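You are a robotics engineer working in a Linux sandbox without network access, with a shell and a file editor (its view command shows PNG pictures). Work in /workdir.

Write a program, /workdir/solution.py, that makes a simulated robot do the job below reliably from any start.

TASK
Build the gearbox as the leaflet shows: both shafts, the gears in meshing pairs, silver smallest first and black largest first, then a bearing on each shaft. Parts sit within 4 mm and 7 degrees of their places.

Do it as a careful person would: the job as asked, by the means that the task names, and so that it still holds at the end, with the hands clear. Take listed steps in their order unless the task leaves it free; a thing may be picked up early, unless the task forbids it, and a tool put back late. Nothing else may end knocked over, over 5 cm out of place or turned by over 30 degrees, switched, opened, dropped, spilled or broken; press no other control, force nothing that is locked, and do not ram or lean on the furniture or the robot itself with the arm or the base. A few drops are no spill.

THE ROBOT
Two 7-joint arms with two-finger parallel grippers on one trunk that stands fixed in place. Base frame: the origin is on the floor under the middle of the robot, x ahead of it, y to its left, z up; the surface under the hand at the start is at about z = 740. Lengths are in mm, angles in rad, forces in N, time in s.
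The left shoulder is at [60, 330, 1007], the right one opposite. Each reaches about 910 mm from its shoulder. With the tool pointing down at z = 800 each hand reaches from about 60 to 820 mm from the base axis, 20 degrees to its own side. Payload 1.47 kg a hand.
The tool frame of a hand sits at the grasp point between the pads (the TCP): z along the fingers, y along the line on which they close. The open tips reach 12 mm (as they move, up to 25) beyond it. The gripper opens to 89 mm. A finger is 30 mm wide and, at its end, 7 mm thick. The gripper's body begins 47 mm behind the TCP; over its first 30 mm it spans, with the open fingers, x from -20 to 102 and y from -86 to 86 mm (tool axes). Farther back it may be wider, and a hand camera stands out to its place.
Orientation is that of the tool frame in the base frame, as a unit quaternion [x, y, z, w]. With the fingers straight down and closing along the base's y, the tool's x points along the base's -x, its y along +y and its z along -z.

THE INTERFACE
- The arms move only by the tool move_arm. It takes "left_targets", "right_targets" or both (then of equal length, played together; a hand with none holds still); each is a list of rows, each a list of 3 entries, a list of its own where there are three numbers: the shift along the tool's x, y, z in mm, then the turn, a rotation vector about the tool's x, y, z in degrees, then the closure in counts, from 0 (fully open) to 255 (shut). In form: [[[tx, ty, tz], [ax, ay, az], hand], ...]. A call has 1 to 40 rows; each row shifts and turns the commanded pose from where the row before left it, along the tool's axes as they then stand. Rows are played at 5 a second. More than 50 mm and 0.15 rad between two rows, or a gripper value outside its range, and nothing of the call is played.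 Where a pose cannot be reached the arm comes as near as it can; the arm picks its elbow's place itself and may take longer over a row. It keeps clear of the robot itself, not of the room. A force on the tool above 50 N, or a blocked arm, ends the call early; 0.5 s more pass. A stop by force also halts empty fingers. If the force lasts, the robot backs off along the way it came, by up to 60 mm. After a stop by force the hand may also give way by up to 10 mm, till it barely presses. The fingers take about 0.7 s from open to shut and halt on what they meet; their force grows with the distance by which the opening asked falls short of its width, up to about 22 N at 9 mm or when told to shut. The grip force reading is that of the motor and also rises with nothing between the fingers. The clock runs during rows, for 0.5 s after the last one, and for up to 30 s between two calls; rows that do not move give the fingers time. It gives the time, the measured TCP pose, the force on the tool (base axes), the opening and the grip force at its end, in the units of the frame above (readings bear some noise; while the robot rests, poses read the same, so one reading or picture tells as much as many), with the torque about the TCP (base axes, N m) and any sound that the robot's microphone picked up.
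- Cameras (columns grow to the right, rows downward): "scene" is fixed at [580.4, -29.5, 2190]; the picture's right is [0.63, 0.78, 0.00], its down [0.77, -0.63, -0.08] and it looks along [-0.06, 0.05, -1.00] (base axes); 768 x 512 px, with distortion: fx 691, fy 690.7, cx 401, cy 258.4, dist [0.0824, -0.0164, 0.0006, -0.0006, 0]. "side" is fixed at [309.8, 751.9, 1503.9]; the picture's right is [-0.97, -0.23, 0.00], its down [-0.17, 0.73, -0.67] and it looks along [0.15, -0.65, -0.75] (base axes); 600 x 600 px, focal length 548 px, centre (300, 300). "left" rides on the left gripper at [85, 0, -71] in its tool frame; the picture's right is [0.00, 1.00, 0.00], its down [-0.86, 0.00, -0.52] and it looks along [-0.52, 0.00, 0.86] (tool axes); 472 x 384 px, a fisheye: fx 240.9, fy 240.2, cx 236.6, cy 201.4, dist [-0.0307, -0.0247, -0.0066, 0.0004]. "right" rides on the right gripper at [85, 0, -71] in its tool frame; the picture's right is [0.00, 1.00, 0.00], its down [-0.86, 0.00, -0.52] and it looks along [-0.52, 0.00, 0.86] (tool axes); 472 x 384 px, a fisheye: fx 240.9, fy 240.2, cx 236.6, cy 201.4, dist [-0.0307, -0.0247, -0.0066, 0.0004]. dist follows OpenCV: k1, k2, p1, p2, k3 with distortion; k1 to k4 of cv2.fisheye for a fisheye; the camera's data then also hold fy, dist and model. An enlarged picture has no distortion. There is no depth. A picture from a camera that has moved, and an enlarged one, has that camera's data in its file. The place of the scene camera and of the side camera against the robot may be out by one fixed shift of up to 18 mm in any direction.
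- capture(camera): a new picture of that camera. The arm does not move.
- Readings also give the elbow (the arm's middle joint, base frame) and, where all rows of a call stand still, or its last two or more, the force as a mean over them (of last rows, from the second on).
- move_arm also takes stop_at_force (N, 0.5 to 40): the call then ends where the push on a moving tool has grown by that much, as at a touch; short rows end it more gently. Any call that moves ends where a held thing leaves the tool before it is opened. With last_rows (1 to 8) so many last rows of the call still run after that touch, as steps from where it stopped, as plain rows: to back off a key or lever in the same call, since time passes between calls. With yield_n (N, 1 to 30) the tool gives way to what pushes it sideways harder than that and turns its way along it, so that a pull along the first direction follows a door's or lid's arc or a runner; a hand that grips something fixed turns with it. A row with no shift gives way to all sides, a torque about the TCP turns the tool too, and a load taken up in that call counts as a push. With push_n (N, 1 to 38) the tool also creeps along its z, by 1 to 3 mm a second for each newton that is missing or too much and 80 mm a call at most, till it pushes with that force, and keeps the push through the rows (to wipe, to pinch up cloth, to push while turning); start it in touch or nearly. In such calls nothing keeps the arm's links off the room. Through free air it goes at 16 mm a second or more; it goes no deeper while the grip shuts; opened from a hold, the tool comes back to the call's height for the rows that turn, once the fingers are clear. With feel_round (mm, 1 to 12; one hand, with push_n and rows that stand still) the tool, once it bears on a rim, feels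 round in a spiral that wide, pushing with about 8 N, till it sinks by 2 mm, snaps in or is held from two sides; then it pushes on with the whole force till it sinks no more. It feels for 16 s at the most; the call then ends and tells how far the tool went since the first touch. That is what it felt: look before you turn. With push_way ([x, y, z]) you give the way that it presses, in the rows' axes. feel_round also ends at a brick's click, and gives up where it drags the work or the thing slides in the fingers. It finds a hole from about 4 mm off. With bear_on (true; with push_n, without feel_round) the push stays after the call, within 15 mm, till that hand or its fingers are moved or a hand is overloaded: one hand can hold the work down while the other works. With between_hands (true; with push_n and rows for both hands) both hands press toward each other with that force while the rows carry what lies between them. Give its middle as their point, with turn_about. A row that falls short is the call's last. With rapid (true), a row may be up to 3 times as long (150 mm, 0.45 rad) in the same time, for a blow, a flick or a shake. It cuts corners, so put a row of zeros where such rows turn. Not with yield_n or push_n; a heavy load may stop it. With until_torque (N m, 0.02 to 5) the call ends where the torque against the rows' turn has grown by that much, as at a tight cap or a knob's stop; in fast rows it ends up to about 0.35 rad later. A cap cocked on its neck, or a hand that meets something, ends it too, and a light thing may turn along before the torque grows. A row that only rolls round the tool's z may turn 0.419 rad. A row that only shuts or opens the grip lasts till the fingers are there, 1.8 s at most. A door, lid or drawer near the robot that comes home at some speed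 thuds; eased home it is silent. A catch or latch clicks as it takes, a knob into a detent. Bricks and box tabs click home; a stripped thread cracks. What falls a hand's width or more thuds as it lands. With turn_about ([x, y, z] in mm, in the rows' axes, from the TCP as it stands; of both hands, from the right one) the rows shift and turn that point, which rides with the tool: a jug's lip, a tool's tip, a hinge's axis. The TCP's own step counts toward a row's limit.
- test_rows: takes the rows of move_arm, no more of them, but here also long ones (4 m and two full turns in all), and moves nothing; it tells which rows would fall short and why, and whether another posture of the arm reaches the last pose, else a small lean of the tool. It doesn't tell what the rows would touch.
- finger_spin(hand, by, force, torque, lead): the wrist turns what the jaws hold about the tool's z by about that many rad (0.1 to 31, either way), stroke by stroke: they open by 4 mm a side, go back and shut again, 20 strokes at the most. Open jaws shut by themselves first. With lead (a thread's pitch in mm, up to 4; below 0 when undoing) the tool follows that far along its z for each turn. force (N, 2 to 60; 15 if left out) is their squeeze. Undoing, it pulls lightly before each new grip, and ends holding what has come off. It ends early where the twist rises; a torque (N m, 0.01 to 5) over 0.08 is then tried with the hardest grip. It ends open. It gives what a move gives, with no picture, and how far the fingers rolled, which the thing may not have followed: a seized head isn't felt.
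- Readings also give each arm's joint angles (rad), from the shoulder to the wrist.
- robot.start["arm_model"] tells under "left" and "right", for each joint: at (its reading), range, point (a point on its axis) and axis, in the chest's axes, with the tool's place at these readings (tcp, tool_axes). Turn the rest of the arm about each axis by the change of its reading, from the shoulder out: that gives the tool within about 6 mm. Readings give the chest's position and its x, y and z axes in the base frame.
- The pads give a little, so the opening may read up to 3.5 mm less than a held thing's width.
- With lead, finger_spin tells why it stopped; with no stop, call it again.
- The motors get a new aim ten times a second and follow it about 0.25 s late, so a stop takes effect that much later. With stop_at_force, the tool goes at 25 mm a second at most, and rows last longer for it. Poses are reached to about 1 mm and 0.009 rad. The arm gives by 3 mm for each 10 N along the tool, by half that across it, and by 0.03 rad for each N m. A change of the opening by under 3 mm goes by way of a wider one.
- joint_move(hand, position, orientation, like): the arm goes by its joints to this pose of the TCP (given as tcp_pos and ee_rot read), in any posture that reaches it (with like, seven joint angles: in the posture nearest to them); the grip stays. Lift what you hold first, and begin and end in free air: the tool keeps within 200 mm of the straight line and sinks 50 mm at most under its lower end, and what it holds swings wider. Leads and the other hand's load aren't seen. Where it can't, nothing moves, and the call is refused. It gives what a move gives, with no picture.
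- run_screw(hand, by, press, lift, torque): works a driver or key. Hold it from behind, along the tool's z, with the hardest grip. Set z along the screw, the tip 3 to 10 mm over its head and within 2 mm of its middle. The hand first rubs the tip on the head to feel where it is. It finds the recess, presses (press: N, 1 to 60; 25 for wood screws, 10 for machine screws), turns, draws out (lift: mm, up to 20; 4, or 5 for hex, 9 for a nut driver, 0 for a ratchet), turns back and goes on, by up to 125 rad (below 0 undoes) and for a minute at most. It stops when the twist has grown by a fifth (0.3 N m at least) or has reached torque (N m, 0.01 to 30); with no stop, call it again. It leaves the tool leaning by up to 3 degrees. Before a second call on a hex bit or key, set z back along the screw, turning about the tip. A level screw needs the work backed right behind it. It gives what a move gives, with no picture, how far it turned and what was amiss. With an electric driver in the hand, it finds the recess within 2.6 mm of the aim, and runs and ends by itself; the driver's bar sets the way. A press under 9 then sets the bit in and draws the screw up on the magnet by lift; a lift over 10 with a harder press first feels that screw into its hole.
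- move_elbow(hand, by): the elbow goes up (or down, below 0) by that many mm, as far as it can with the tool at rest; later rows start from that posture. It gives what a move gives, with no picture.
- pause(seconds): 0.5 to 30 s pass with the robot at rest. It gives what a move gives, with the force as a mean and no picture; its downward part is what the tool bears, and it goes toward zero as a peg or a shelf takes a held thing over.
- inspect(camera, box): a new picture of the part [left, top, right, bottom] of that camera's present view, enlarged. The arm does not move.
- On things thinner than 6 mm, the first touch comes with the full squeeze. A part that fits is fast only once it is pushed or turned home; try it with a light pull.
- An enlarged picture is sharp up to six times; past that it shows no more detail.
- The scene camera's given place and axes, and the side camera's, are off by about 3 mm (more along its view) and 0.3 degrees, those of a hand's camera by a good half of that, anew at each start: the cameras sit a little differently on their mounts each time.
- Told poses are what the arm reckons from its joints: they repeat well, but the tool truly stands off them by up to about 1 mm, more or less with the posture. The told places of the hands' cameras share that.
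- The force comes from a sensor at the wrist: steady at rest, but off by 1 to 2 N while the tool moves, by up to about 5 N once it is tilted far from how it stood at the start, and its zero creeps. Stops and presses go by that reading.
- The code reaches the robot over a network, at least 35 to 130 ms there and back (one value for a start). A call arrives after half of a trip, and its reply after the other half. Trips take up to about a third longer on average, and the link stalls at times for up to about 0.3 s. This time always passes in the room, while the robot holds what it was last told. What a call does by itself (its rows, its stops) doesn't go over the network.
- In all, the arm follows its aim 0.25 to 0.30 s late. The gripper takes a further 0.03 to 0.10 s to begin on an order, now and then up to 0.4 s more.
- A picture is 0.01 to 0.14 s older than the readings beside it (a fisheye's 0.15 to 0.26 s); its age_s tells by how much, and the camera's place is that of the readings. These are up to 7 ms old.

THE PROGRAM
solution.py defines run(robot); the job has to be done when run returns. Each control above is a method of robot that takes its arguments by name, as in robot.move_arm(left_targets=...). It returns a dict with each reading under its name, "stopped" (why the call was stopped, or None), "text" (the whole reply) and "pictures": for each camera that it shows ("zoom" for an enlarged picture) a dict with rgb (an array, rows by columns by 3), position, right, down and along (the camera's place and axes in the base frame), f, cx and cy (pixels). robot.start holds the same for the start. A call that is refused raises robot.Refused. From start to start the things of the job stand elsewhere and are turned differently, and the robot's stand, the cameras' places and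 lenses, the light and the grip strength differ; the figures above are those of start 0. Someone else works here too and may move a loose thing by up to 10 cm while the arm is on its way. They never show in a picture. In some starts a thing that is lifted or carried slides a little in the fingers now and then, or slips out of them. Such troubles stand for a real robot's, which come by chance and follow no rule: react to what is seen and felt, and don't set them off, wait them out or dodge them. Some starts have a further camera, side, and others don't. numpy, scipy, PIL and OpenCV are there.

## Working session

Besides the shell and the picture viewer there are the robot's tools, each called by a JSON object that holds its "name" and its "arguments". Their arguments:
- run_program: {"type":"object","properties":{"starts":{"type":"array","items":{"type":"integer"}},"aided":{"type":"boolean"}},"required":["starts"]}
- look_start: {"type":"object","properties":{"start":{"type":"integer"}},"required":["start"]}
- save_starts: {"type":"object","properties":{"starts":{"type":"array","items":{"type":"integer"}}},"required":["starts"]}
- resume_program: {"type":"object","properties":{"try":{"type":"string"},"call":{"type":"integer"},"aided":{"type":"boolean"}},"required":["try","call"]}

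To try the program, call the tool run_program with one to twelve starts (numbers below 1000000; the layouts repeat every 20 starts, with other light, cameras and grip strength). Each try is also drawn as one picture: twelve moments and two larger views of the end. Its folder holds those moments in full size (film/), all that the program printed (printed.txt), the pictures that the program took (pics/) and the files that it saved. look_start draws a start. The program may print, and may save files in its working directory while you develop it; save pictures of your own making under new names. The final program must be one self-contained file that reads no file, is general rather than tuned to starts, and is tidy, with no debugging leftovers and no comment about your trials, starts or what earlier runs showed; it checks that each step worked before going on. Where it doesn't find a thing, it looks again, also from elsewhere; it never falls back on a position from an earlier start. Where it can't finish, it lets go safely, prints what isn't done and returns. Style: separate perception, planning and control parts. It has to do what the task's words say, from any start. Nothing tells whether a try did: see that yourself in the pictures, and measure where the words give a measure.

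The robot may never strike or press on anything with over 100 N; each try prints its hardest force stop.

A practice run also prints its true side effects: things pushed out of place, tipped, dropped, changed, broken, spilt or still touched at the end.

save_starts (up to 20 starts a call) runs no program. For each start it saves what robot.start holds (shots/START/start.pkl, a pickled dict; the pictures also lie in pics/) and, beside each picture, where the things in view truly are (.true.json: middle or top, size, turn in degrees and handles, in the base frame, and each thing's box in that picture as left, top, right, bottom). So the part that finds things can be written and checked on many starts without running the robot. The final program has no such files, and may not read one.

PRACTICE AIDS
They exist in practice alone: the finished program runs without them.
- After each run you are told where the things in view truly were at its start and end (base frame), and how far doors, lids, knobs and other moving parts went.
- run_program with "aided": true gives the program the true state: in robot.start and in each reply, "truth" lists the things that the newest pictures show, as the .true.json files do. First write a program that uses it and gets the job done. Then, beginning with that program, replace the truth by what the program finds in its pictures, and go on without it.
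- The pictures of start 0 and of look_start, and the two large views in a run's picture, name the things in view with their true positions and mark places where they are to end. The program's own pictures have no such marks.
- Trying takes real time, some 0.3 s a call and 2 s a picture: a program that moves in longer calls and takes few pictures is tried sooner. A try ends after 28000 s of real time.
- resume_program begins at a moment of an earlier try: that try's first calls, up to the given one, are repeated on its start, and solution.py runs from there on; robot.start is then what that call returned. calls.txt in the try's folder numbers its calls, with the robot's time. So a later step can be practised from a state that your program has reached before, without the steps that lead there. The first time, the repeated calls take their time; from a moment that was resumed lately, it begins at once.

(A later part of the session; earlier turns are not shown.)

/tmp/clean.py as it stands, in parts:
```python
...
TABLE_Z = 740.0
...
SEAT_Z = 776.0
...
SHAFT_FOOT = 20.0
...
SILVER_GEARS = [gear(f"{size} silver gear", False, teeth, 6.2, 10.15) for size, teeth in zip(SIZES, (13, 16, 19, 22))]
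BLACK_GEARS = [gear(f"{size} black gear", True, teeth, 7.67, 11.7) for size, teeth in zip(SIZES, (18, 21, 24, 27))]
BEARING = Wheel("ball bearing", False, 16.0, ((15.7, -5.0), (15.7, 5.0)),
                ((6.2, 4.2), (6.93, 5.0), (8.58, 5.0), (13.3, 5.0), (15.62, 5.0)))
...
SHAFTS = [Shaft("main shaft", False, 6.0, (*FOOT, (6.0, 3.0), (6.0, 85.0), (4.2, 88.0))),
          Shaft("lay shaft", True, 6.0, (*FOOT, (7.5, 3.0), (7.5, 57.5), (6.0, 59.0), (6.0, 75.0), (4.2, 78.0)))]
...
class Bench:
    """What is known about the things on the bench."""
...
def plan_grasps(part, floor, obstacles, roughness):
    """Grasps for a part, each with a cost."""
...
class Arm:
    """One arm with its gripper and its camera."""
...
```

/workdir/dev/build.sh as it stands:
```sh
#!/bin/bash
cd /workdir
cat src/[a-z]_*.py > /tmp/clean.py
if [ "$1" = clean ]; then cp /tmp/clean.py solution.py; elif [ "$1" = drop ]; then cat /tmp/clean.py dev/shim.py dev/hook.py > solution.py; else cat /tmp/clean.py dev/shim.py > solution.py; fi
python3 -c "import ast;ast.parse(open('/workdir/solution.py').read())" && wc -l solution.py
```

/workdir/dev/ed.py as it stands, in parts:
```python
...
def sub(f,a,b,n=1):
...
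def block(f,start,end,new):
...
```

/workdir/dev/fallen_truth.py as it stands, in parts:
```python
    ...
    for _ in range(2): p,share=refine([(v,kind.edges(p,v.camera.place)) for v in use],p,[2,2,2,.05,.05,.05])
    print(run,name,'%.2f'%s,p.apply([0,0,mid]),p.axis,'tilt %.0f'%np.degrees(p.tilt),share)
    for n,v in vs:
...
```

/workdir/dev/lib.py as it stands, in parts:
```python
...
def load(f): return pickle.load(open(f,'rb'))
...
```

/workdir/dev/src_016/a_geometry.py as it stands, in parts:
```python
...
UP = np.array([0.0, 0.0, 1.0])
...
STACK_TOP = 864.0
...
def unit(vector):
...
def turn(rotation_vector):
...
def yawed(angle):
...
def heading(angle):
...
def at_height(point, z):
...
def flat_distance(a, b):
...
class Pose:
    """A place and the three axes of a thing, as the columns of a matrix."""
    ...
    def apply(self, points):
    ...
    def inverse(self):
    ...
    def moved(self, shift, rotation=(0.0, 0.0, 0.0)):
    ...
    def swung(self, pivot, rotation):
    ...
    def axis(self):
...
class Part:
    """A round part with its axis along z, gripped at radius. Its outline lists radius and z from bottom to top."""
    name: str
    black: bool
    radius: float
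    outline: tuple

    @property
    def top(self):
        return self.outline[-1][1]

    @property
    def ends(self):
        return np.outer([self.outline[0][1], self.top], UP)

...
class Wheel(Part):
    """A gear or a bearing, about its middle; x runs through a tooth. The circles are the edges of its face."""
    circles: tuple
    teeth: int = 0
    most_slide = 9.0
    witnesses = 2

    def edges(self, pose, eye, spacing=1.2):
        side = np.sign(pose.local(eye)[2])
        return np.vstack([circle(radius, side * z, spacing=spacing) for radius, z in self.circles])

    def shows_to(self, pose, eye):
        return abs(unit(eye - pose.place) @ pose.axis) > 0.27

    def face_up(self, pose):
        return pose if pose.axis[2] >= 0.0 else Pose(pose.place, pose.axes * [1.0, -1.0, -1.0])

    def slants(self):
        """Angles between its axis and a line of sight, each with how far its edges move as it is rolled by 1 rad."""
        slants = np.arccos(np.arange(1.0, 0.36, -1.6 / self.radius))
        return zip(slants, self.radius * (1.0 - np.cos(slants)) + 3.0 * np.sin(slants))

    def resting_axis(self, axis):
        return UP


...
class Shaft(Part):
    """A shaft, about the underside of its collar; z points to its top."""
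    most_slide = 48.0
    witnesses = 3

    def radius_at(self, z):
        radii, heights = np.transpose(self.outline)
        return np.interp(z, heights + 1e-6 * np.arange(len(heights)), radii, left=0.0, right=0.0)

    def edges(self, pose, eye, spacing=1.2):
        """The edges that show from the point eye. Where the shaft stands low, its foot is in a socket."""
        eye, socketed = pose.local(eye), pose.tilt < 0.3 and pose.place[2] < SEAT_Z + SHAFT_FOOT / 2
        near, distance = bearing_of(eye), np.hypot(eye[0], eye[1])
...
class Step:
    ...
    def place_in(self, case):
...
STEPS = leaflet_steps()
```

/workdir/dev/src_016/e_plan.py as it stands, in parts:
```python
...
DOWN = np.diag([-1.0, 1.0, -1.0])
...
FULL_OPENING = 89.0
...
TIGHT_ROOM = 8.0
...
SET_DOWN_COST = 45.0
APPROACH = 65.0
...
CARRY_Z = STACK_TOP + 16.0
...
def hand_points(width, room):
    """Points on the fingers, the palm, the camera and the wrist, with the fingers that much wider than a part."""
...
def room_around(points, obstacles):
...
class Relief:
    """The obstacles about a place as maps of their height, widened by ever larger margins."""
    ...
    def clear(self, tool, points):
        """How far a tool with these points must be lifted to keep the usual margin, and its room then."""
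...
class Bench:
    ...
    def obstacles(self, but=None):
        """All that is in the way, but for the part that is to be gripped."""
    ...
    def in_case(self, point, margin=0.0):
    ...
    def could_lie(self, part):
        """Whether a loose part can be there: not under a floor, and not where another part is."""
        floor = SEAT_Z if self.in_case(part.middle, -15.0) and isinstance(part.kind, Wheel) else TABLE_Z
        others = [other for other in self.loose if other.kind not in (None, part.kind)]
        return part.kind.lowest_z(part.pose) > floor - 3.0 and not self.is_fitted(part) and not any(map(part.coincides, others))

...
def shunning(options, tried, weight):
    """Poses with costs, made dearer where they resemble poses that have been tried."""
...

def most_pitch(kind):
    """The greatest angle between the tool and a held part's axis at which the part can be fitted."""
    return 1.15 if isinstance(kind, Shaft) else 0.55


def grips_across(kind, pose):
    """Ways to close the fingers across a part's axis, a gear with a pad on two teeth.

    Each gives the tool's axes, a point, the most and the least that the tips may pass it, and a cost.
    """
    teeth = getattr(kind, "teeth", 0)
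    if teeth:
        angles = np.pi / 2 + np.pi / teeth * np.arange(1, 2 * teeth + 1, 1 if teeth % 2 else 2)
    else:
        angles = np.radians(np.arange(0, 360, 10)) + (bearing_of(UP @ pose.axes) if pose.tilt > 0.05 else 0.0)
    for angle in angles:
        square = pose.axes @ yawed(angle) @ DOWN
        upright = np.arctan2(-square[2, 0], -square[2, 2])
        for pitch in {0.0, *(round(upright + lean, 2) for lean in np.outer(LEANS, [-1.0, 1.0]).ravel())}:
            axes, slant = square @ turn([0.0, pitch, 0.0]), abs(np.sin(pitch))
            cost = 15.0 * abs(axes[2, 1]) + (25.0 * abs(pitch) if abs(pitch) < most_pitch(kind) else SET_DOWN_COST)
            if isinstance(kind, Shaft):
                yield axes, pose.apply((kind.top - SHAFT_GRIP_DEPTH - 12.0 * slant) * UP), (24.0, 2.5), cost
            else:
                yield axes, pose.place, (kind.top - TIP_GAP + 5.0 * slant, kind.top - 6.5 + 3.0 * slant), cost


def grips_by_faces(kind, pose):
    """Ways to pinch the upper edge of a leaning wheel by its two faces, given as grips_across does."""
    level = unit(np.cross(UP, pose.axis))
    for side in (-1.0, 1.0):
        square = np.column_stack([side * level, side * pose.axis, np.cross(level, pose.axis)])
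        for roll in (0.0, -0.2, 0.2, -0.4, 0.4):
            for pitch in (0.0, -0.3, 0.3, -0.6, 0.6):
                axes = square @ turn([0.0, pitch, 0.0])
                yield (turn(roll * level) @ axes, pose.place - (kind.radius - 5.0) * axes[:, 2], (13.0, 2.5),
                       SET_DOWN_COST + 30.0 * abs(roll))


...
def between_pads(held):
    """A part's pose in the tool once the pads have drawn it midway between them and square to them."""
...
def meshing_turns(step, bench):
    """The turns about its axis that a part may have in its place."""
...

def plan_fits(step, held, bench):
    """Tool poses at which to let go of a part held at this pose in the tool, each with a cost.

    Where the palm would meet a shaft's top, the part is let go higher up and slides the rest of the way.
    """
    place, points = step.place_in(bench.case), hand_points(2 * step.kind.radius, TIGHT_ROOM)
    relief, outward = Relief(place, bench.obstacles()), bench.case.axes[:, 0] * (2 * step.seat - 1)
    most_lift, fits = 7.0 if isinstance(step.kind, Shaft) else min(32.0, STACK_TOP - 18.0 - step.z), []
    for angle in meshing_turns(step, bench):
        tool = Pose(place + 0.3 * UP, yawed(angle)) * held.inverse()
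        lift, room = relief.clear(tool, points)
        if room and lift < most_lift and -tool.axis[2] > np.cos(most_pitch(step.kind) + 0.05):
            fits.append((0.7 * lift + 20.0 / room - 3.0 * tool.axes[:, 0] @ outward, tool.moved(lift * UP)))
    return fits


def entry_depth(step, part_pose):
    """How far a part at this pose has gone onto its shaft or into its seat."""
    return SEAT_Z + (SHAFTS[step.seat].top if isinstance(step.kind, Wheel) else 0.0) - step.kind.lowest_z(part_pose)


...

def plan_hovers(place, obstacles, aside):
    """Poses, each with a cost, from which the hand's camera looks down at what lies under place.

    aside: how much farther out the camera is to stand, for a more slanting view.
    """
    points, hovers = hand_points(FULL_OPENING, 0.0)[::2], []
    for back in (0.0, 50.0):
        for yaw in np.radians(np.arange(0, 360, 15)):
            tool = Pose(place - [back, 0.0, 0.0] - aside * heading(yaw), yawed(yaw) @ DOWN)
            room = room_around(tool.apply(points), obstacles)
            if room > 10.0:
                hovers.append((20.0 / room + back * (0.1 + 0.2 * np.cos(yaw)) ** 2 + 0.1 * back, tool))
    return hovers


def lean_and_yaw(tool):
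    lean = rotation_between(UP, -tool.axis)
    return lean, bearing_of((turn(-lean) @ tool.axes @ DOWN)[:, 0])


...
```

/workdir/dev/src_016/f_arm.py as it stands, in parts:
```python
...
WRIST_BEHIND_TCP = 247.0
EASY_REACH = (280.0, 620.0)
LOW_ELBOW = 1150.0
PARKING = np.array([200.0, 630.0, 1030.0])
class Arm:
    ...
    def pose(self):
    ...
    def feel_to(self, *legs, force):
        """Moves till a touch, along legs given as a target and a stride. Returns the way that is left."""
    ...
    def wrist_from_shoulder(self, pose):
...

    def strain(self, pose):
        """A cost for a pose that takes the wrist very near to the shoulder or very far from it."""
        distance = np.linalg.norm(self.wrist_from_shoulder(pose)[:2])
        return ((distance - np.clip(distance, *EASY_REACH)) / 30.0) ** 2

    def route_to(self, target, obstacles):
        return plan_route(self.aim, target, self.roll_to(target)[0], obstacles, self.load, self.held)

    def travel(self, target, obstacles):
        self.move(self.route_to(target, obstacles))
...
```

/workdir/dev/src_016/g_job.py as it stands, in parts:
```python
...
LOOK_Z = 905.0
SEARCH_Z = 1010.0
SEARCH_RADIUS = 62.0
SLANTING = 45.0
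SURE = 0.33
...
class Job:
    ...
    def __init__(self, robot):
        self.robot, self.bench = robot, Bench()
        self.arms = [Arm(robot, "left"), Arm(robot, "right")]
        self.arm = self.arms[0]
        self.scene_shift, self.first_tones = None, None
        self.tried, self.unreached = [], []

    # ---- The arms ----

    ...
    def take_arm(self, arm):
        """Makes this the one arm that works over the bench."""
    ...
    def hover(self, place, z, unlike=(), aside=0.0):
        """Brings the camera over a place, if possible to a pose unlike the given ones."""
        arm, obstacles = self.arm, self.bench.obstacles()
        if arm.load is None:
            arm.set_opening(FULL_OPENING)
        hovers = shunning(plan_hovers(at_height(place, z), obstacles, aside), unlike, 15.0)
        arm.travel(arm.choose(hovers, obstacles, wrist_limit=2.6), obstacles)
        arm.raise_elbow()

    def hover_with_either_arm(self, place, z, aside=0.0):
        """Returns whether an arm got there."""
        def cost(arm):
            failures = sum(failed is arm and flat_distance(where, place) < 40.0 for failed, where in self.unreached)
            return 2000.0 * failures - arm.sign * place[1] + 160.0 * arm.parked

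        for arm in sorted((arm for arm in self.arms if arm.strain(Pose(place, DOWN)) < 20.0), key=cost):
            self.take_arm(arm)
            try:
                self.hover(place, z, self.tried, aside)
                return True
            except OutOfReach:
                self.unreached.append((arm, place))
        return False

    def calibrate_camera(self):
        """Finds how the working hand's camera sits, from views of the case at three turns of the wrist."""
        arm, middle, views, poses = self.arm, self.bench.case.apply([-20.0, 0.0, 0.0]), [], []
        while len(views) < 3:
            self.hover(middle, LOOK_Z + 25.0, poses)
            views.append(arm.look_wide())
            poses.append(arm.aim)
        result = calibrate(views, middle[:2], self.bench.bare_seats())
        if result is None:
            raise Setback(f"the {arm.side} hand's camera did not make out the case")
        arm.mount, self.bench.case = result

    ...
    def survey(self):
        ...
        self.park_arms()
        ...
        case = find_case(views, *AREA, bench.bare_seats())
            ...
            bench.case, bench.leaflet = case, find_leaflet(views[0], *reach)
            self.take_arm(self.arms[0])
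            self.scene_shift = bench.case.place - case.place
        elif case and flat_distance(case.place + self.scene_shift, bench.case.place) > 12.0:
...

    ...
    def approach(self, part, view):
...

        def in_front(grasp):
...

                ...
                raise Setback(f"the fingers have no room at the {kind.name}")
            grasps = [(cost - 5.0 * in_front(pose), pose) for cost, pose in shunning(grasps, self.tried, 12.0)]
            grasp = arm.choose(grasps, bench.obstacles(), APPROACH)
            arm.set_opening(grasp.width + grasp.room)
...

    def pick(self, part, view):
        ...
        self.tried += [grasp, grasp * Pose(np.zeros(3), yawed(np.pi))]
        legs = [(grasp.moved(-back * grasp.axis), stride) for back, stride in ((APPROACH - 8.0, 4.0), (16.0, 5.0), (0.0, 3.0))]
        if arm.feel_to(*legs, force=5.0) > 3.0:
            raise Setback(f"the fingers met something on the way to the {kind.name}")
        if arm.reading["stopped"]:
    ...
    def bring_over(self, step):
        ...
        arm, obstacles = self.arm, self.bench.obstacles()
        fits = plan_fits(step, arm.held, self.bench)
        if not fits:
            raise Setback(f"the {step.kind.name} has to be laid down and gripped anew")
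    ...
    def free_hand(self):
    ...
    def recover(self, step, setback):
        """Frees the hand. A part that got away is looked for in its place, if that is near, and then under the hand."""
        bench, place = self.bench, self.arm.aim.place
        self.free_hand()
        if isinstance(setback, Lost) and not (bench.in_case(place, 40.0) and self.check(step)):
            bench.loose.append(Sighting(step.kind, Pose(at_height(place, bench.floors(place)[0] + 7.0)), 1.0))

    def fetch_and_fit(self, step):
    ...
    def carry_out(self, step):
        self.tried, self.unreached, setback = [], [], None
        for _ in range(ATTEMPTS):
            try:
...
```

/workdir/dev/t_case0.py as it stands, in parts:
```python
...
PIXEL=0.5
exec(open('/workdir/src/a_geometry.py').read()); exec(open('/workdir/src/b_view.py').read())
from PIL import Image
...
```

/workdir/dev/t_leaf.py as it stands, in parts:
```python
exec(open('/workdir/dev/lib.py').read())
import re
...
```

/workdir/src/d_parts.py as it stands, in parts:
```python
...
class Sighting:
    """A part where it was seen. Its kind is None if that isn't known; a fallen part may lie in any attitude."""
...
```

```bash
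cd /workdir; cat dev/ed.py; cat > /tmp/e1.py <<'E'
import sys; sys.path.insert(0,'/workdir/dev')
from ed import *
P='/workdir/src/e_plan.py'; A='/workdir/src/f_arm.py'; J='/workdir/src/g_job.py'
# planning
sub(P,'''def most_pitch(kind):
    """The greatest angle between the tool and a held part's axis at which the part can be fitted."""
    return 1.15 if isinstance(kind, Shaft) else 0.55


''','')
sub(P,'''            cost = 15.0 * abs(axes[2, 1]) + (25.0 * abs(pitch) if abs(pitch) < most_pitch(kind) else SET_DOWN_COST)
''','''            cost = 15.0 * abs(axes[2, 1]) + 25.0 * min(abs(pitch), kind.most_pitch)
''')
sub(P,'''                yield (turn(roll * level) @ axes, pose.place - (kind.radius - 5.0) * axes[:, 2], (13.0, 2.5),
                       SET_DOWN_COST + 30.0 * abs(roll))
''','''                point = pose.place - (kind.radius - 5.0) * axes[:, 2]
                yield turn(roll * level) @ axes, point, (13.0, 2.5), 15.0 + 30.0 * abs(roll)
''')
block(P,'def plan_fits(','def entry_depth(','''def plan_fits(step, held, bench, relief):
    """Tool poses at which to let go of a part held at this pose in the tool, each with a cost.

    Where the palm would meet a shaft's top, the part is let go higher up and slides the rest of the way.
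    """
    if -held.axis[2] < np.cos(step.kind.most_pitch):
        return []
    place, points = step.place_in(bench.case), hand_points(2 * step.kind.radius, TIGHT_ROOM)
    outward = bench.case.axes[:, 0] * (2 * step.seat - 1)
    most_lift, fits = 7.0 if isinstance(step.kind, Shaft) else min(32.0, STACK_TOP - 18.0 - step.z), []
    for angle in meshing_turns(step, bench):
        tool = Pose(place + 0.3 * UP, yawed(angle)) * held.inverse()
        lift, room = relief.clear(tool, points)
        if room and lift < most_lift:
            fits.append((0.7 * lift + 20.0 / room - 3.0 * tool.axes[:, 0] @ outward, tool.moved(lift * UP)))
    return fits


def with_fitting(grasps, part, step, bench, strain):
    """The grasps, made dearer by the strain of fitting the part from them, or by having to lay it down first."""
    relief, extras = Relief(bench.case.place, bench.obstacles(but=part)), {}
    for cost, grasp in grasps:
        held = between_pads(grasp.inverse() * part.pose)
        hold = tuple(np.rint([*(held.place / 5.0), *(held.axis * 12.0)]))
        if hold not in extras:
            extras[hold] = min([SET_DOWN_COST] + [strain(pose) for _, pose in plan_fits(step, held, bench, relief)])
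        yield cost + extras[hold], grasp


''')
block(P,'def plan_hovers(','def lean_and_yaw(','''def plan_hovers(place, obstacles, aside, shoulder):
    """Poses, each with a cost, from which the hand's camera looks down at what lies under place.

    aside: how much farther out the camera is to stand, for a more slanting view. Leaning the wrist
    toward the shoulder lets the arm look at far places.
    """
    points, hovers = hand_points(FULL_OPENING, 0.0)[::2], []
    hinge = unit(np.cross(place - shoulder, UP))
    for back, lean in ((0.0, 0.0), (50.0, 0.0), (0.0, 0.2), (0.0, 0.4)):
        for yaw in np.radians(np.arange(0, 360, 15)):
            tool = Pose(place - [back, 0.0, 0.0] - aside * heading(yaw), yawed(yaw) @ DOWN).swung(place - 100.0 * UP, lean * hinge)
            room = room_around(tool.apply(points), obstacles)
            if room > 10.0:
                hovers.append((20.0 / room + back * (0.1 + 0.2 * np.cos(yaw)) ** 2 + 0.1 * back + 30.0 * lean, tool))
    return hovers


''')
G='/workdir/src/a_geometry.py'
sub(G,'''    most_slide = 9.0
''','''    most_slide = 9.0
    most_pitch = 0.6
''')
sub(G,'''    most_slide = 48.0
''','''    most_slide = 48.0
    most_pitch = 1.2
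''')
sub(G,'''    """A round part with its axis along z, gripped at radius. Its outline lists radius and z from bottom to top."""
''','''    """A round part with its axis along z, gripped at radius. Its outline lists radius and z from bottom to top.

    Each sort tells how far it may slide between the pads (most_slide), by how much the tool may lean from its
    axis while it is fitted (most_pitch), and how many views must agree on a fallen one (witnesses).
    """
''')
# arm
sub(A,'''EASY_REACH = (280.0, 620.0)
''','''WRIST_ASIDE = 76.0
ARM_LENGTH = 649.0
''')
block(A,'    def strain(self, pose):','    def route_to(','''    def strain(self, pose):
        """A cost for a pose that folds the arm tightly, or that stretches it once it is raised for carrying."""
        folded = 280.0 - np.linalg.norm(self.wrist_from_shoulder(pose)[:2])
        raised = Pose(at_height(pose.place, max(pose.place[2], CARRY_Z + 70.0)), pose.axes)
        x, y, z = self.wrist_from_shoulder(raised) @ pose.axes
        slack = ARM_LENGTH - np.hypot(np.hypot(x, y) - WRIST_ASIDE, z)
        return (max(folded, 75.0 - slack, 0.0) / 30.0) ** 2 + 30.0 * (slack < 5.0)

''')
# job
sub(J,'''        self.tried, self.unreached = [], []

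    # ---- The arms''','''        self.step, self.tried, self.unreached = STEPS[0], [], []

    # ---- The arms''')
sub(J,"plan_hovers(at_height(place, z), obstacles, aside)","plan_hovers(at_height(place, z), obstacles, aside, arm.shoulder)")
block(J,'    def hover_with_either_arm(','    def calibrate_camera(','''    def arms_for(self, place):
        """The arms that get to a place, the one that best takes a part from there to its seat first."""
        def cost(arm):
            ends = place, self.step.place_in(self.bench.case)
            failures = sum(failed is arm and flat_distance(where, end) < 40.0 for failed, where in self.unreached for end in ends)
            strain = sum(arm.strain(Pose(end, DOWN)) for end in ends)
            return 25.0 * failures + strain + 1.6 * arm.parked - 0.01 * arm.sign * place[1]

        return sorted((arm for arm in self.arms if flat_distance(place, arm.shoulder) < FARTHEST_LOOK), key=cost)

    def hover_with_either_arm(self, place, z, aside=0.0):
        """Returns whether an arm got there."""
        for arm in self.arms_for(place):
            self.take_arm(arm)
            try:
                self.hover(place, z, self.tried, aside)
                return True
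            except OutOfReach:
                self.unreached.append((arm, place))
        return False

''')
sub(J,"SEARCH_Z = 1010.0\n","SEARCH_Z = 1010.0\nFARTHEST_LOOK = 810.0\n")
sub(J,"            self.take_arm(self.arms[0])\n","            self.take_arm(min(self.arms, key=lambda arm: arm.strain(Pose(case.place, DOWN))))\n")
sub(J,'''            grasps = [(cost - 5.0 * in_front(pose), pose) for cost, pose in shunning(grasps, self.tried, 12.0)]
''','''            grasps = shunning(with_fitting(grasps, part, self.step, bench, arm.strain), self.tried, 12.0)
            grasps = [(cost - 5.0 * in_front(pose), pose) for cost, pose in grasps]
''')
sub(J,'''        legs = [(grasp.moved(-back * grasp.axis), stride) for back, stride in ((APPROACH - 8.0, 4.0), (16.0, 5.0), (0.0, 3.0))]
        if arm.feel_to(*legs, force=5.0) > 3.0:
            raise Setback''','''        left = APPROACH
        for force in (5.0, 7.0, 7.0):
            if left > 30.0:
                legs = (left - 8.0, 4.0), (16.0, 5.0), (0.0, 3.0)
                left = arm.feel_to(*[(grasp.moved(-back * grasp.axis), stride) for back, stride in legs], force=force)
        if left > 3.0:
            raise Setback''')
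sub(J,"        fits = plan_fits(step, arm.held, self.bench)\n","        fits = plan_fits(step, arm.held, self.bench, Relief(self.bench.case.place, obstacles))\n")
sub(J,'''        bench, place = self.bench, self.arm.aim.place
        self.free_hand()
''','''        bench, place = self.bench, self.arm.aim.place
        if isinstance(setback, OutOfReach) and self.arm.load:
            self.unreached.append((self.arm, step.place_in(bench.case)))
        self.free_hand()
''')
sub(J,"        self.tried, self.unreached, setback = [], [], None\n","        self.step, self.tried, self.unreached, setback = step, [], [], None\n")
E
python3 /tmp/e1.py; grep -n "most_pitch\|EASY_REACH" src/*
```

```text
import re
def sub(f,a,b,n=1):
    p='/workdir/src/'+f; s=open(p).read()
    assert a in s, ('missing',f,a[:70])
    open(p,'w').write(s.replace(a,b) if n==0 else s.replace(a,b,n))
def block(f,start,end,new):
    p='/workdir/src/'+f; s=open(p).read()
    a=s.index(start); b=s.index(end,a+1) if end else len(s)
    open(p,'w').write(s[:a]+new+s[b:])
src/e_plan.py:219:def most_pitch(kind):
src/e_plan.py:239:            cost = 15.0 * abs(axes[2, 1]) + (25.0 * abs(pitch) if abs(pitch) < most_pitch(kind) else SET_DOWN_COST)
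src/e_plan.py:331:        if room and lift < most_lift and -tool.axis[2] > np.cos(most_pitch(step.kind) + 0.05):
src/f_arm.py:28:EASY_REACH = (280.0, 620.0)
src/f_arm.py:145:        return ((distance - np.clip(distance, *EASY_REACH)) / 30.0) ** 2Traceback (most recent call last):
  File "/tmp/e1.py", line 5, in <module>
    sub(P,'''def most_pitch(kind):
    ~~~^^^^^^^^^^^^^^^^^^^^^^^^^^^
        """The greatest angle between the tool and a held part's axis at which the part can be fitted."""
        ^^^^^^^^^^^^^^^^^^^^^^^^^^^^^^^^^^^^^^^^^^^^^^^^^^^^^^^^^^^^^^^^^^^^^^^^^^^^^^^^^^^^^^^^^^^^^^^^^
    ...<2 lines>...
    
    
    ''','')
    ^^^^^^^
  File "/workdir/dev/ed.py", line 3, in sub
    p='/workdir/src/'+f; s=open(p).read()
                           ~~~~^^^
FileNotFoundError: [Errno 2] No such file or directory: '/workdir/src//workdir/src/e_plan.py'
```

```bash
cd /workdir; sed -i "s#'/workdir/src/#'#g" /tmp/e1.py; python3 /tmp/e1.py; grep -n "most_pitch\|EASY_REACH" src/*; cat > /tmp/t6.py <<'E'
exec(open('/workdir/dev/lib.py').read())
class R: start=load('/workdir/shots/11/start.pkl')
arms=[Arm(R,'left'),Arm(R,'right')]
for case,label in ((Pose(np.array([450.,0,776]),yawed(1.5)),'near'),(Pose(np.array([572.,-170,776]),yawed(-1.41)),'far')):
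  b=Bench(case=case,leaflet=Pose(np.array([720.,-90,740])))
  for kind,pose in ((SILVER_GEARS[0],Pose(np.array([400.,300,747]))),(SILVER_GEARS[3],Pose(np.array([400.,300,747]))),(BLACK_GEARS[3],Pose(np.array([400.,300,752]),turn([0.3,0,0]))),(SHAFTS[0],Pose(np.array([400.,300,771]))),(SHAFTS[1],Pose(np.array([400.,300,750]),turn([0,1.617,0]))),(BEARING,Pose(np.array([400.,300,745]))),(BEARING,Pose(np.array([400.,300,756]),turn([0,1.5,0])))):
    step=[s for s in STEPS if s.kind is kind][0]
    b.built={s:Pose(np.zeros(3)) for s in STEPS[:STEPS.index(step)]}
    t=time.time(); part=Sighting(kind,pose,1); g=plan_grasps(part,740,b.obstacles(),lambda p:0.0); t1=time.time()
    g=sorted(with_fitting(g,part,step,b,arms[0].strain),key=lambda x:x[0]+arms[0].strain(x[1]))
    print(label,kind.name,len(g),'%.1fs %.1fs'%(t1-t,time.time()-t1))
    for c,p in g[:2]:
        h=between_pads(p.inverse()*pose)
        f=sorted(plan_fits(step,h,b,Relief(case.place,b.obstacles())),key=lambda x:x[0]+arms[0].strain(x[1]))
        print('   %.1f'%c,p.place,'tilt %.0f'%np.degrees(p.tilt),'held',h.place,h.axis,'fits',len(f),[('%.1f+%.1f'%(c,arms[0].strain(p)),p.place) for c,p in f[:1]])
E
python3 /tmp/t6.py
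```

```text
src/a_geometry.py:147:    axis while it is fitted (most_pitch), and how many views must agree on a fallen one (witnesses).
src/a_geometry.py:188:    most_pitch = 0.6
src/a_geometry.py:214:    most_pitch = 1.2
src/e_plan.py:234:            cost = 15.0 * abs(axes[2, 1]) + 25.0 * min(abs(pitch), kind.most_pitch)
src/e_plan.py:320:    if -held.axis[2] < np.cos(step.kind.most_pitch):
near smallest silver gear 546 1.6s 0.1s
   16.8 [400.   300.   767.03] tilt 0 held [ 0.    0.   20.03] [ 0.  0. -1.] fits 18 [('8.7+0.0', array([450.,   0., 819.]))]
   16.8 [400.   300.   767.03] tilt 0 held [ 0.    0.   20.03] [ 0.  0. -1.] fits 16 [('8.7+0.0', array([450.,   0., 819.]))]
near largest silver gear 462 1.5s 0.1s
   16.8 [400.   300.   765.26] tilt 0 held [ 0.    0.   18.26] [ 0.  0. -1.] fits 20 [('-1.3+0.0', array([450.  ,   0.  , 846.56]))]
   16.8 [400.   300.   765.26] tilt 0 held [ 0.    0.   18.26] [ 0.  0. -1.] fits 20 [('-1.3+0.0', array([450.  ,   0.  , 846.56]))]
near largest black gear 602 3.1s 0.3s
   19.1 [400.   293.19 767.24] tilt 17 held [ 2.    0.   16.57] [ 0.  0. -1.] fits 15 [('8.0+0.0', array([452.62,  37.91, 809.  ]))]
   19.1 [400.   297.01 768.42] tilt 17 held [ 2.    0.   16.57] [-0.  0. -1.] fits 15 [('8.0+0.0', array([452.85,  37.9 , 809.  ]))]
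near main shaft 468 0.1s 0.1s
   16.8 [400.   300.   828.28] tilt 0 held [ 0.    0.   57.28] [ 0.  0. -1.] fits 36 [('-2.2+0.0', array([450.  ,   0.  , 833.58]))]
   16.8 [400.   300.   828.28] tilt 0 held [ 0.    0.   57.28] [ 0.  0. -1.] fits 36 [('-2.2+0.0', array([450.  ,   0.  , 833.58]))]
near lay shaft 112 1.6s 0.1s
   52.7 [447.89 300.   769.92] tilt 46 held [19.22  0.   48.18] [-0.73 -0.   -0.68] fits 21 [('-0.4+0.0', array([454.39,  61.96, 823.22]))]
   59.1 [447.89 300.   769.92] tilt 46 held [19.22  0.   48.18] [-0.73 -0.   -0.68] fits 21 [('-0.4+0.0', array([454.39,  61.96, 823.22]))]
near ball bearing 756 3.0s 0.1s
   16.8 [400.  300.  766.9] tilt 0 held [ 0.   0.  21.9] [ 0.  0. -1.] fits 28 [('-0.1+0.0', array([450. ,   0. , 862.2]))]
   16.8 [400.  300.  766.9] tilt 0 held [ 0.   0.  21.9] [ 0.  0. -1.] fits 28 [('-0.1+0.0', array([450. ,   0. , 862.2]))]
near ball bearing 268 2.7s 0.0s
   76.8 [398.36 300.   779.16] tilt 4 held [ 0.   -0.   23.22] [ 0. -1. -0.] fits 0 []
   76.8 [398.36 300.   779.16] tilt 4 held [ 0.    0.   23.22] [ 0.  1. -0.] fits 0 []
far smallest silver gear 546 0.3s 0.1s
   28.6 [400.02 299.91 767.96] tilt 6 held [ 2.    0.   20.87] [-0.1  0.  -1. ] fits 17 [('8.5+5.1', array([ 571.95, -169.92,  819.23]))]
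   28.6 [400.04 299.92 767.96] tilt 6 held [ 2.    0.   20.87] [-0.1  0.  -1. ] fits 17 [('8.4+5.3', array([ 571.96, -169.92,  819.23]))]
far largest silver gear 462 0.3s 0.1s
   28.6 [399.95 299.94 766.21] tilt 6 held [ 2.  -0.  19.1] [-0.1  0.  -1. ] fits 20 [('-1.2+5.3', array([ 572.04, -170.07,  847.51]))]
   28.6 [399.99 300.08 766.21] tilt 6 held [ 2.   0.  19.1] [-0.1  0.  -1. ] fits 20 [('-1.2+5.3', array([ 572.04, -170.07,  847.51]))]
far largest black gear 602 1.0s 0.4s
   30.9 [400.   296.69 767.99] tilt 33 held [-6.    0.   15.19] [ 0.28  0.   -0.96] fits 13 [('12.2+5.3', array([ 578.59, -211.04,  814.59]))]
   30.9 [400.   296.69 767.99] tilt 33 held [ 6.    0.   15.19] [-0.28  0.   -0.96] fits 13 [('23.0+3.4', array([ 579.55, -210.55,  828.02]))]
far main shaft 468 0.1s 0.1s
   23.6 [399.84 300.2  825.87] tilt 11 held [-10.65  -0.    53.83] [ 0.2   0.   -0.98] fits 36 [('2.3+2.4', array([ 571.76, -169.91,  831.17]))]
   23.6 [400.25 300.   825.87] tilt 11 held [-10.65   0.    53.83] [ 0.2   0.   -0.98] fits 36 [('2.3+2.4', array([ 571.76, -169.91,  831.17]))]
far lay shaft 112 0.8s 0.1s
   52.7 [447.89 300.   769.92] tilt 46 held [19.22  0.   48.18] [-0.73 -0.   -0.68] fits 19 [('2.9+0.2', array([ 556.58, -213.02,  823.22]))]
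   59.1 [447.89 300.   769.92] tilt 46 held [19.22  0.   48.18] [-0.73 -0.   -0.68] fits 19 [('2.9+0.2', array([ 556.58, -213.02,  823.22]))]
far ball bearing 756 0.5s 0.1s
   28.6 [400.28 300.   767.83] tilt 6 held [-2.    0.   22.75] [ 0.1  0.  -1. ] fits 26 [('5.4+5.0', array([ 571.82, -169.78,  863.13]))]
   28.6 [400.28 300.05 767.83] tilt 6 held [-2.    0.   22.75] [ 0.1  0.  -1. ] fits 26 [('5.4+5.0', array([ 571.82, -169.78,  863.13]))]
far ball bearing 268 0.5s 0.0s
   76.8 [398.36 300.   779.16] tilt 4 held [ 0.   -0.   23.22] [ 0. -1. -0.] fits 0 []
   76.8 [398.36 300.   779.16] tilt 4 held [ 0.    0.   23.22] [ 0.  1. -0.] fits 0 []
```

```bash
cd /workdir; grep -h "search_closely" runs/016_start1[024]/log.txt | cut -c1-330
```

```text
  search_closely lay shaft at [ 438.76 -189.85  776.  ] -> <lay shaft [ 438.91 -222.84  751.  ] tilt 87.1 yaw -170.5 sc 0.48>  of [<lay shaft [ 438.91 -222.84  751.  ] tilt 87.1 yaw -170.5 sc 0.48>, <lay shaft [ 404.43 -264.89  759.93] tilt 13.3 yaw 19.2 sc 0.28>, <lay shaft [ 409.82 -152.09  742.76] tilt 53.4 yaw 126.6 sc 0.16>
  search_closely TRUTH [([429.0, -196.0, 749.0], 93, 23.0)]
  search_closely lay shaft at [ 428.98 -195.63  749.53] -> <lay shaft [ 438.68 -223.02  750.84] tilt 87.1 yaw 35.8 sc 0.52>  of [<lay shaft [ 438.68 -223.02  750.84] tilt 87.1 yaw 35.8 sc 0.52>, <lay shaft [ 401.35 -271.38  753.15] tilt 53.7 yaw -65.6 sc 0.24>, <lay shaft [ 397.36 -272.1   753.05] tilt 56.9 yaw 166.1 sc 0.23>]
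  search_closely TRUTH [([429.0, -196.0, 749.0], 93, 23.0)]
  search_closely lay shaft at [ 428.94 -196.4   748.83] -> <lay shaft [ 438.65 -222.97  750.86] tilt 87.0 yaw -175.0 sc 0.54>  of [<lay shaft [ 438.65 -222.97  750.86] tilt 87.0 yaw -175.0 sc 0.54>, <lay shaft [ 397.42 -272.02  752.68] tilt 59.0 yaw 164.7 sc 0.23>, <lay shaft [ 402.06 -160.76  774.14] tilt 55.8 yaw -18.7 sc 0.17
  search_closely TRUTH [([429.0, -196.0, 749.0], 93, 23.0)]
  search_closely lay shaft at [ 410.6  -355.44  780.  ] -> <lay shaft [ 416.37 -384.81  759.77] tilt 85.8 yaw 53.6 sc 0.51>  of [<lay shaft [ 416.37 -384.81  759.77] tilt 85.8 yaw 53.6 sc 0.51>, <lay shaft [ 381.54 -317.15  747.29] tilt 57.6 yaw 128.4 sc 0.23>, <lay shaft [ 423.19 -397.93  754.  ] tilt 34.3 yaw -73.5 sc 0.12>]
  search_closely TRUTH [([403.0, -359.0, 758.0], 93, -165.0)]
  search_closely main shaft at [ 509.79 -101.99  791.  ] -> None  of [<main shaft [ 454.93 -103.24  803.04] tilt 45.2 yaw 73.7 sc 0.35>, <main shaft [512.04 -78.45 773.57] tilt 15.3 yaw -12.7 sc 0.35>, <main shaft [ 508.4 -126.8  769.9] tilt 36.6 yaw 164.9 sc 0.31>]
  search_closely TRUTH [([432.0, -100.0, 781.0], 135, -87.0)]
  search_closely main shaft at [509.78   5.61 791.  ] -> None  of [<main shaft [512.62 -83.25 773.17] tilt 55.2 yaw -5.7 sc 0.26>, <main shaft [514.56   8.18 773.03] tilt 42.3 yaw -26.5 sc 0.22>, <main shaft [508.53   2.69 772.91] tilt 42.0 yaw -92.0 sc 0.21>]
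  search_closely TRUTH [([432.0, -100.0, 781.0], 135, -87.0)]
  search_closely main shaft at [583. 245. 759.] -> None  of [<main shaft [620.79 270.37 735.87] tilt 74.2 yaw 41.4 sc 0.22>, <main shaft [613.19 190.77 747.33] tilt 89.9 yaw 179.9 sc 0.16>, <main shaft [566.76 257.69 730.57] tilt 78.4 yaw 56.5 sc 0.11>]
  search_closely TRUTH [([432.0, -100.0, 781.0], 135, -87.0)]
  search_closely main shaft at [ 439. -100.  759.] -> <main shaft [ 456.69 -104.43  804.65] tilt 45.1 yaw 120.0 sc 0.56>  of [<main shaft [ 456.69 -104.43  804.65] tilt 45.1 yaw 120.0 sc 0.56>, <main shaft [ 454.6  -104.05  802.39] tilt 45.2 yaw 126.8 sc 0.36>, <main shaft [511.39 -80.08 767.97] tilt 12.7 yaw 19.2 sc 0.31>]
  search_closely TRUTH [([432.0, -100.0, 781.0], 135, -87.0)]
  search_closely main shaft at [ 430.79 -281.29  785.  ] -> <main shaft [ 468.69 -287.06  758.68] tilt 87.1 yaw -113.1 sc 0.48>  of [<main shaft [ 468.69 -287.06  758.68] tilt 87.1 yaw -113.1 sc 0.48>, <main shaft [ 515.74 -349.94  758.58] tilt 46.0 yaw 75.3 sc 0.29>, <main shaft [ 335.96 -321.    752.91] tilt 35.4 yaw 92.0 sc 0
  search_closely TRUTH [([436.0, -277.0, 758.0], 93, -109.0)]
  search_closely smallest silver gear at [ 509.83 -101.97  791.  ] -> <smallest silver gear [483.61 -73.52 783.04] tilt 0.7 yaw 89.9 sc 0.82>  of [<smallest silver gear [483.61 -73.52 783.04] tilt 0.7 yaw 89.9 sc 0.82>, <smallest silver gear [511.73 -81.9  777.95] tilt 46.2 yaw -159.2 sc 0.39>, <smallest silver gear [ 535.53 -11
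  search_closely TRUTH [([482.0, -74.0, 783.0], 0, 151.0)]
  search_closely smallest silver gear at [483.27 -73.7  783.  ] -> <smallest silver gear [483.46 -73.43 782.65] tilt 0.3 yaw -106.2 sc 0.81>  of [<smallest silver gear [483.46 -73.43 782.65] tilt 0.3 yaw -106.2 sc 0.81>, <smallest silver gear [ 511.8  -121.8   779.44] tilt 82.8 yaw -118.8 sc 0.27>, <smallest silver gear [ 529.41
  search_closely TRUTH [([482.0, -74.0, 783.0], 0, 151.0)]
  search_closely main shaft at [507.97 -85.65 791.  ] -> <main shaft [483.75 -94.42 767.97] tilt 39.9 yaw -61.8 sc 0.45>  of [<main shaft [483.75 -94.42 767.97] tilt 39.9 yaw -61.8 sc 0.45>, <main shaft [530.97 -85.3  775.34] tilt 29.9 yaw -8.6 sc 0.33>, <main shaft [ 499.79 -113.47  819.57] tilt 48.7 yaw 58.3 sc 0.24>]
  search_closely TRUTH [([578.0, 187.0, 805.0], 0, -90.0)]
  search_closely main shaft at [507.97 -85.65 791.  ] -> None  of [<main shaft [484.37 -90.19 772.36] tilt 27.4 yaw -86.1 sc 0.35>, <main shaft [490.08 -87.11 769.79] tilt 14.6 yaw -74.7 sc 0.33>, <main shaft [527.44 -82.   767.71] tilt 14.3 yaw -48.3 sc 0.32>]
  search_closely TRUTH [([578.0, 187.0, 805.0], 0, -90.0)]
  search_closely main shaft at [ 401.42 -100.66  791.  ] -> None  of [<main shaft [401.42 -95.15 773.52] tilt 43.8 yaw 51.9 sc 0.35>, <main shaft [ 358.99 -101.43  792.39] tilt 44.1 yaw -100.5 sc 0.28>, <main shaft [493.53 -87.   771.39] tilt 49.7 yaw -66.0 sc 0.20>]
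  search_closely TRUTH [([578.0, 187.0, 805.0], 0, -90.0)]
  search_closely main shaft at [507.97 -85.65 791.  ] -> None  of [<main shaft [484.67 -92.76 771.08] tilt 46.5 yaw 168.5 sc 0.37>, <main shaft [527.96 -82.3  769.98] tilt 15.7 yaw 9.8 sc 0.35>, <main shaft [490.47 -88.33 768.96] tilt 15.0 yaw 91.3 sc 0.32>]
  search_closely TRUTH [([578.0, 187.0, 805.0], 0, -90.0)]
  search_closely main shaft at [ 401.42 -100.66  791.  ] -> None  of [<main shaft [396.06 -96.23 765.92] tilt 27.0 yaw -153.4 sc 0.35>, <main shaft [394.16 -73.14 789.06] tilt 60.9 yaw -65.7 sc 0.27>, <main shaft [404.7  -69.85 785.28] tilt 60.9 yaw -71.1 sc 0.25>]
  search_closely TRUTH [([578.0, 187.0, 805.0], 0, -90.0)]
```

```bash
cd /workdir; cat > /tmp/e2.py <<'E'
import sys; sys.path.insert(0,'/workdir/dev')
from ed import *
sub('e_plan.py','''        floor = SEAT_Z if self.in_case(part.middle, -15.0) and isinstance(part.kind, Wheel) else TABLE_Z
''','''        foot = min(part.pose.apply(part.kind.ends), key=lambda end: end[2])
        socket = SHAFT_FOOT if isinstance(part.kind, Shaft) and part.pose.tilt < 0.3 else 1.0
        floor = SEAT_Z - socket if self.in_case(foot, -15.0) else TABLE_Z
''')
E
python3 /tmp/e2.py; dev/build.sh; cp -r src dev/src_017
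```

```text
2028 solution.py
```

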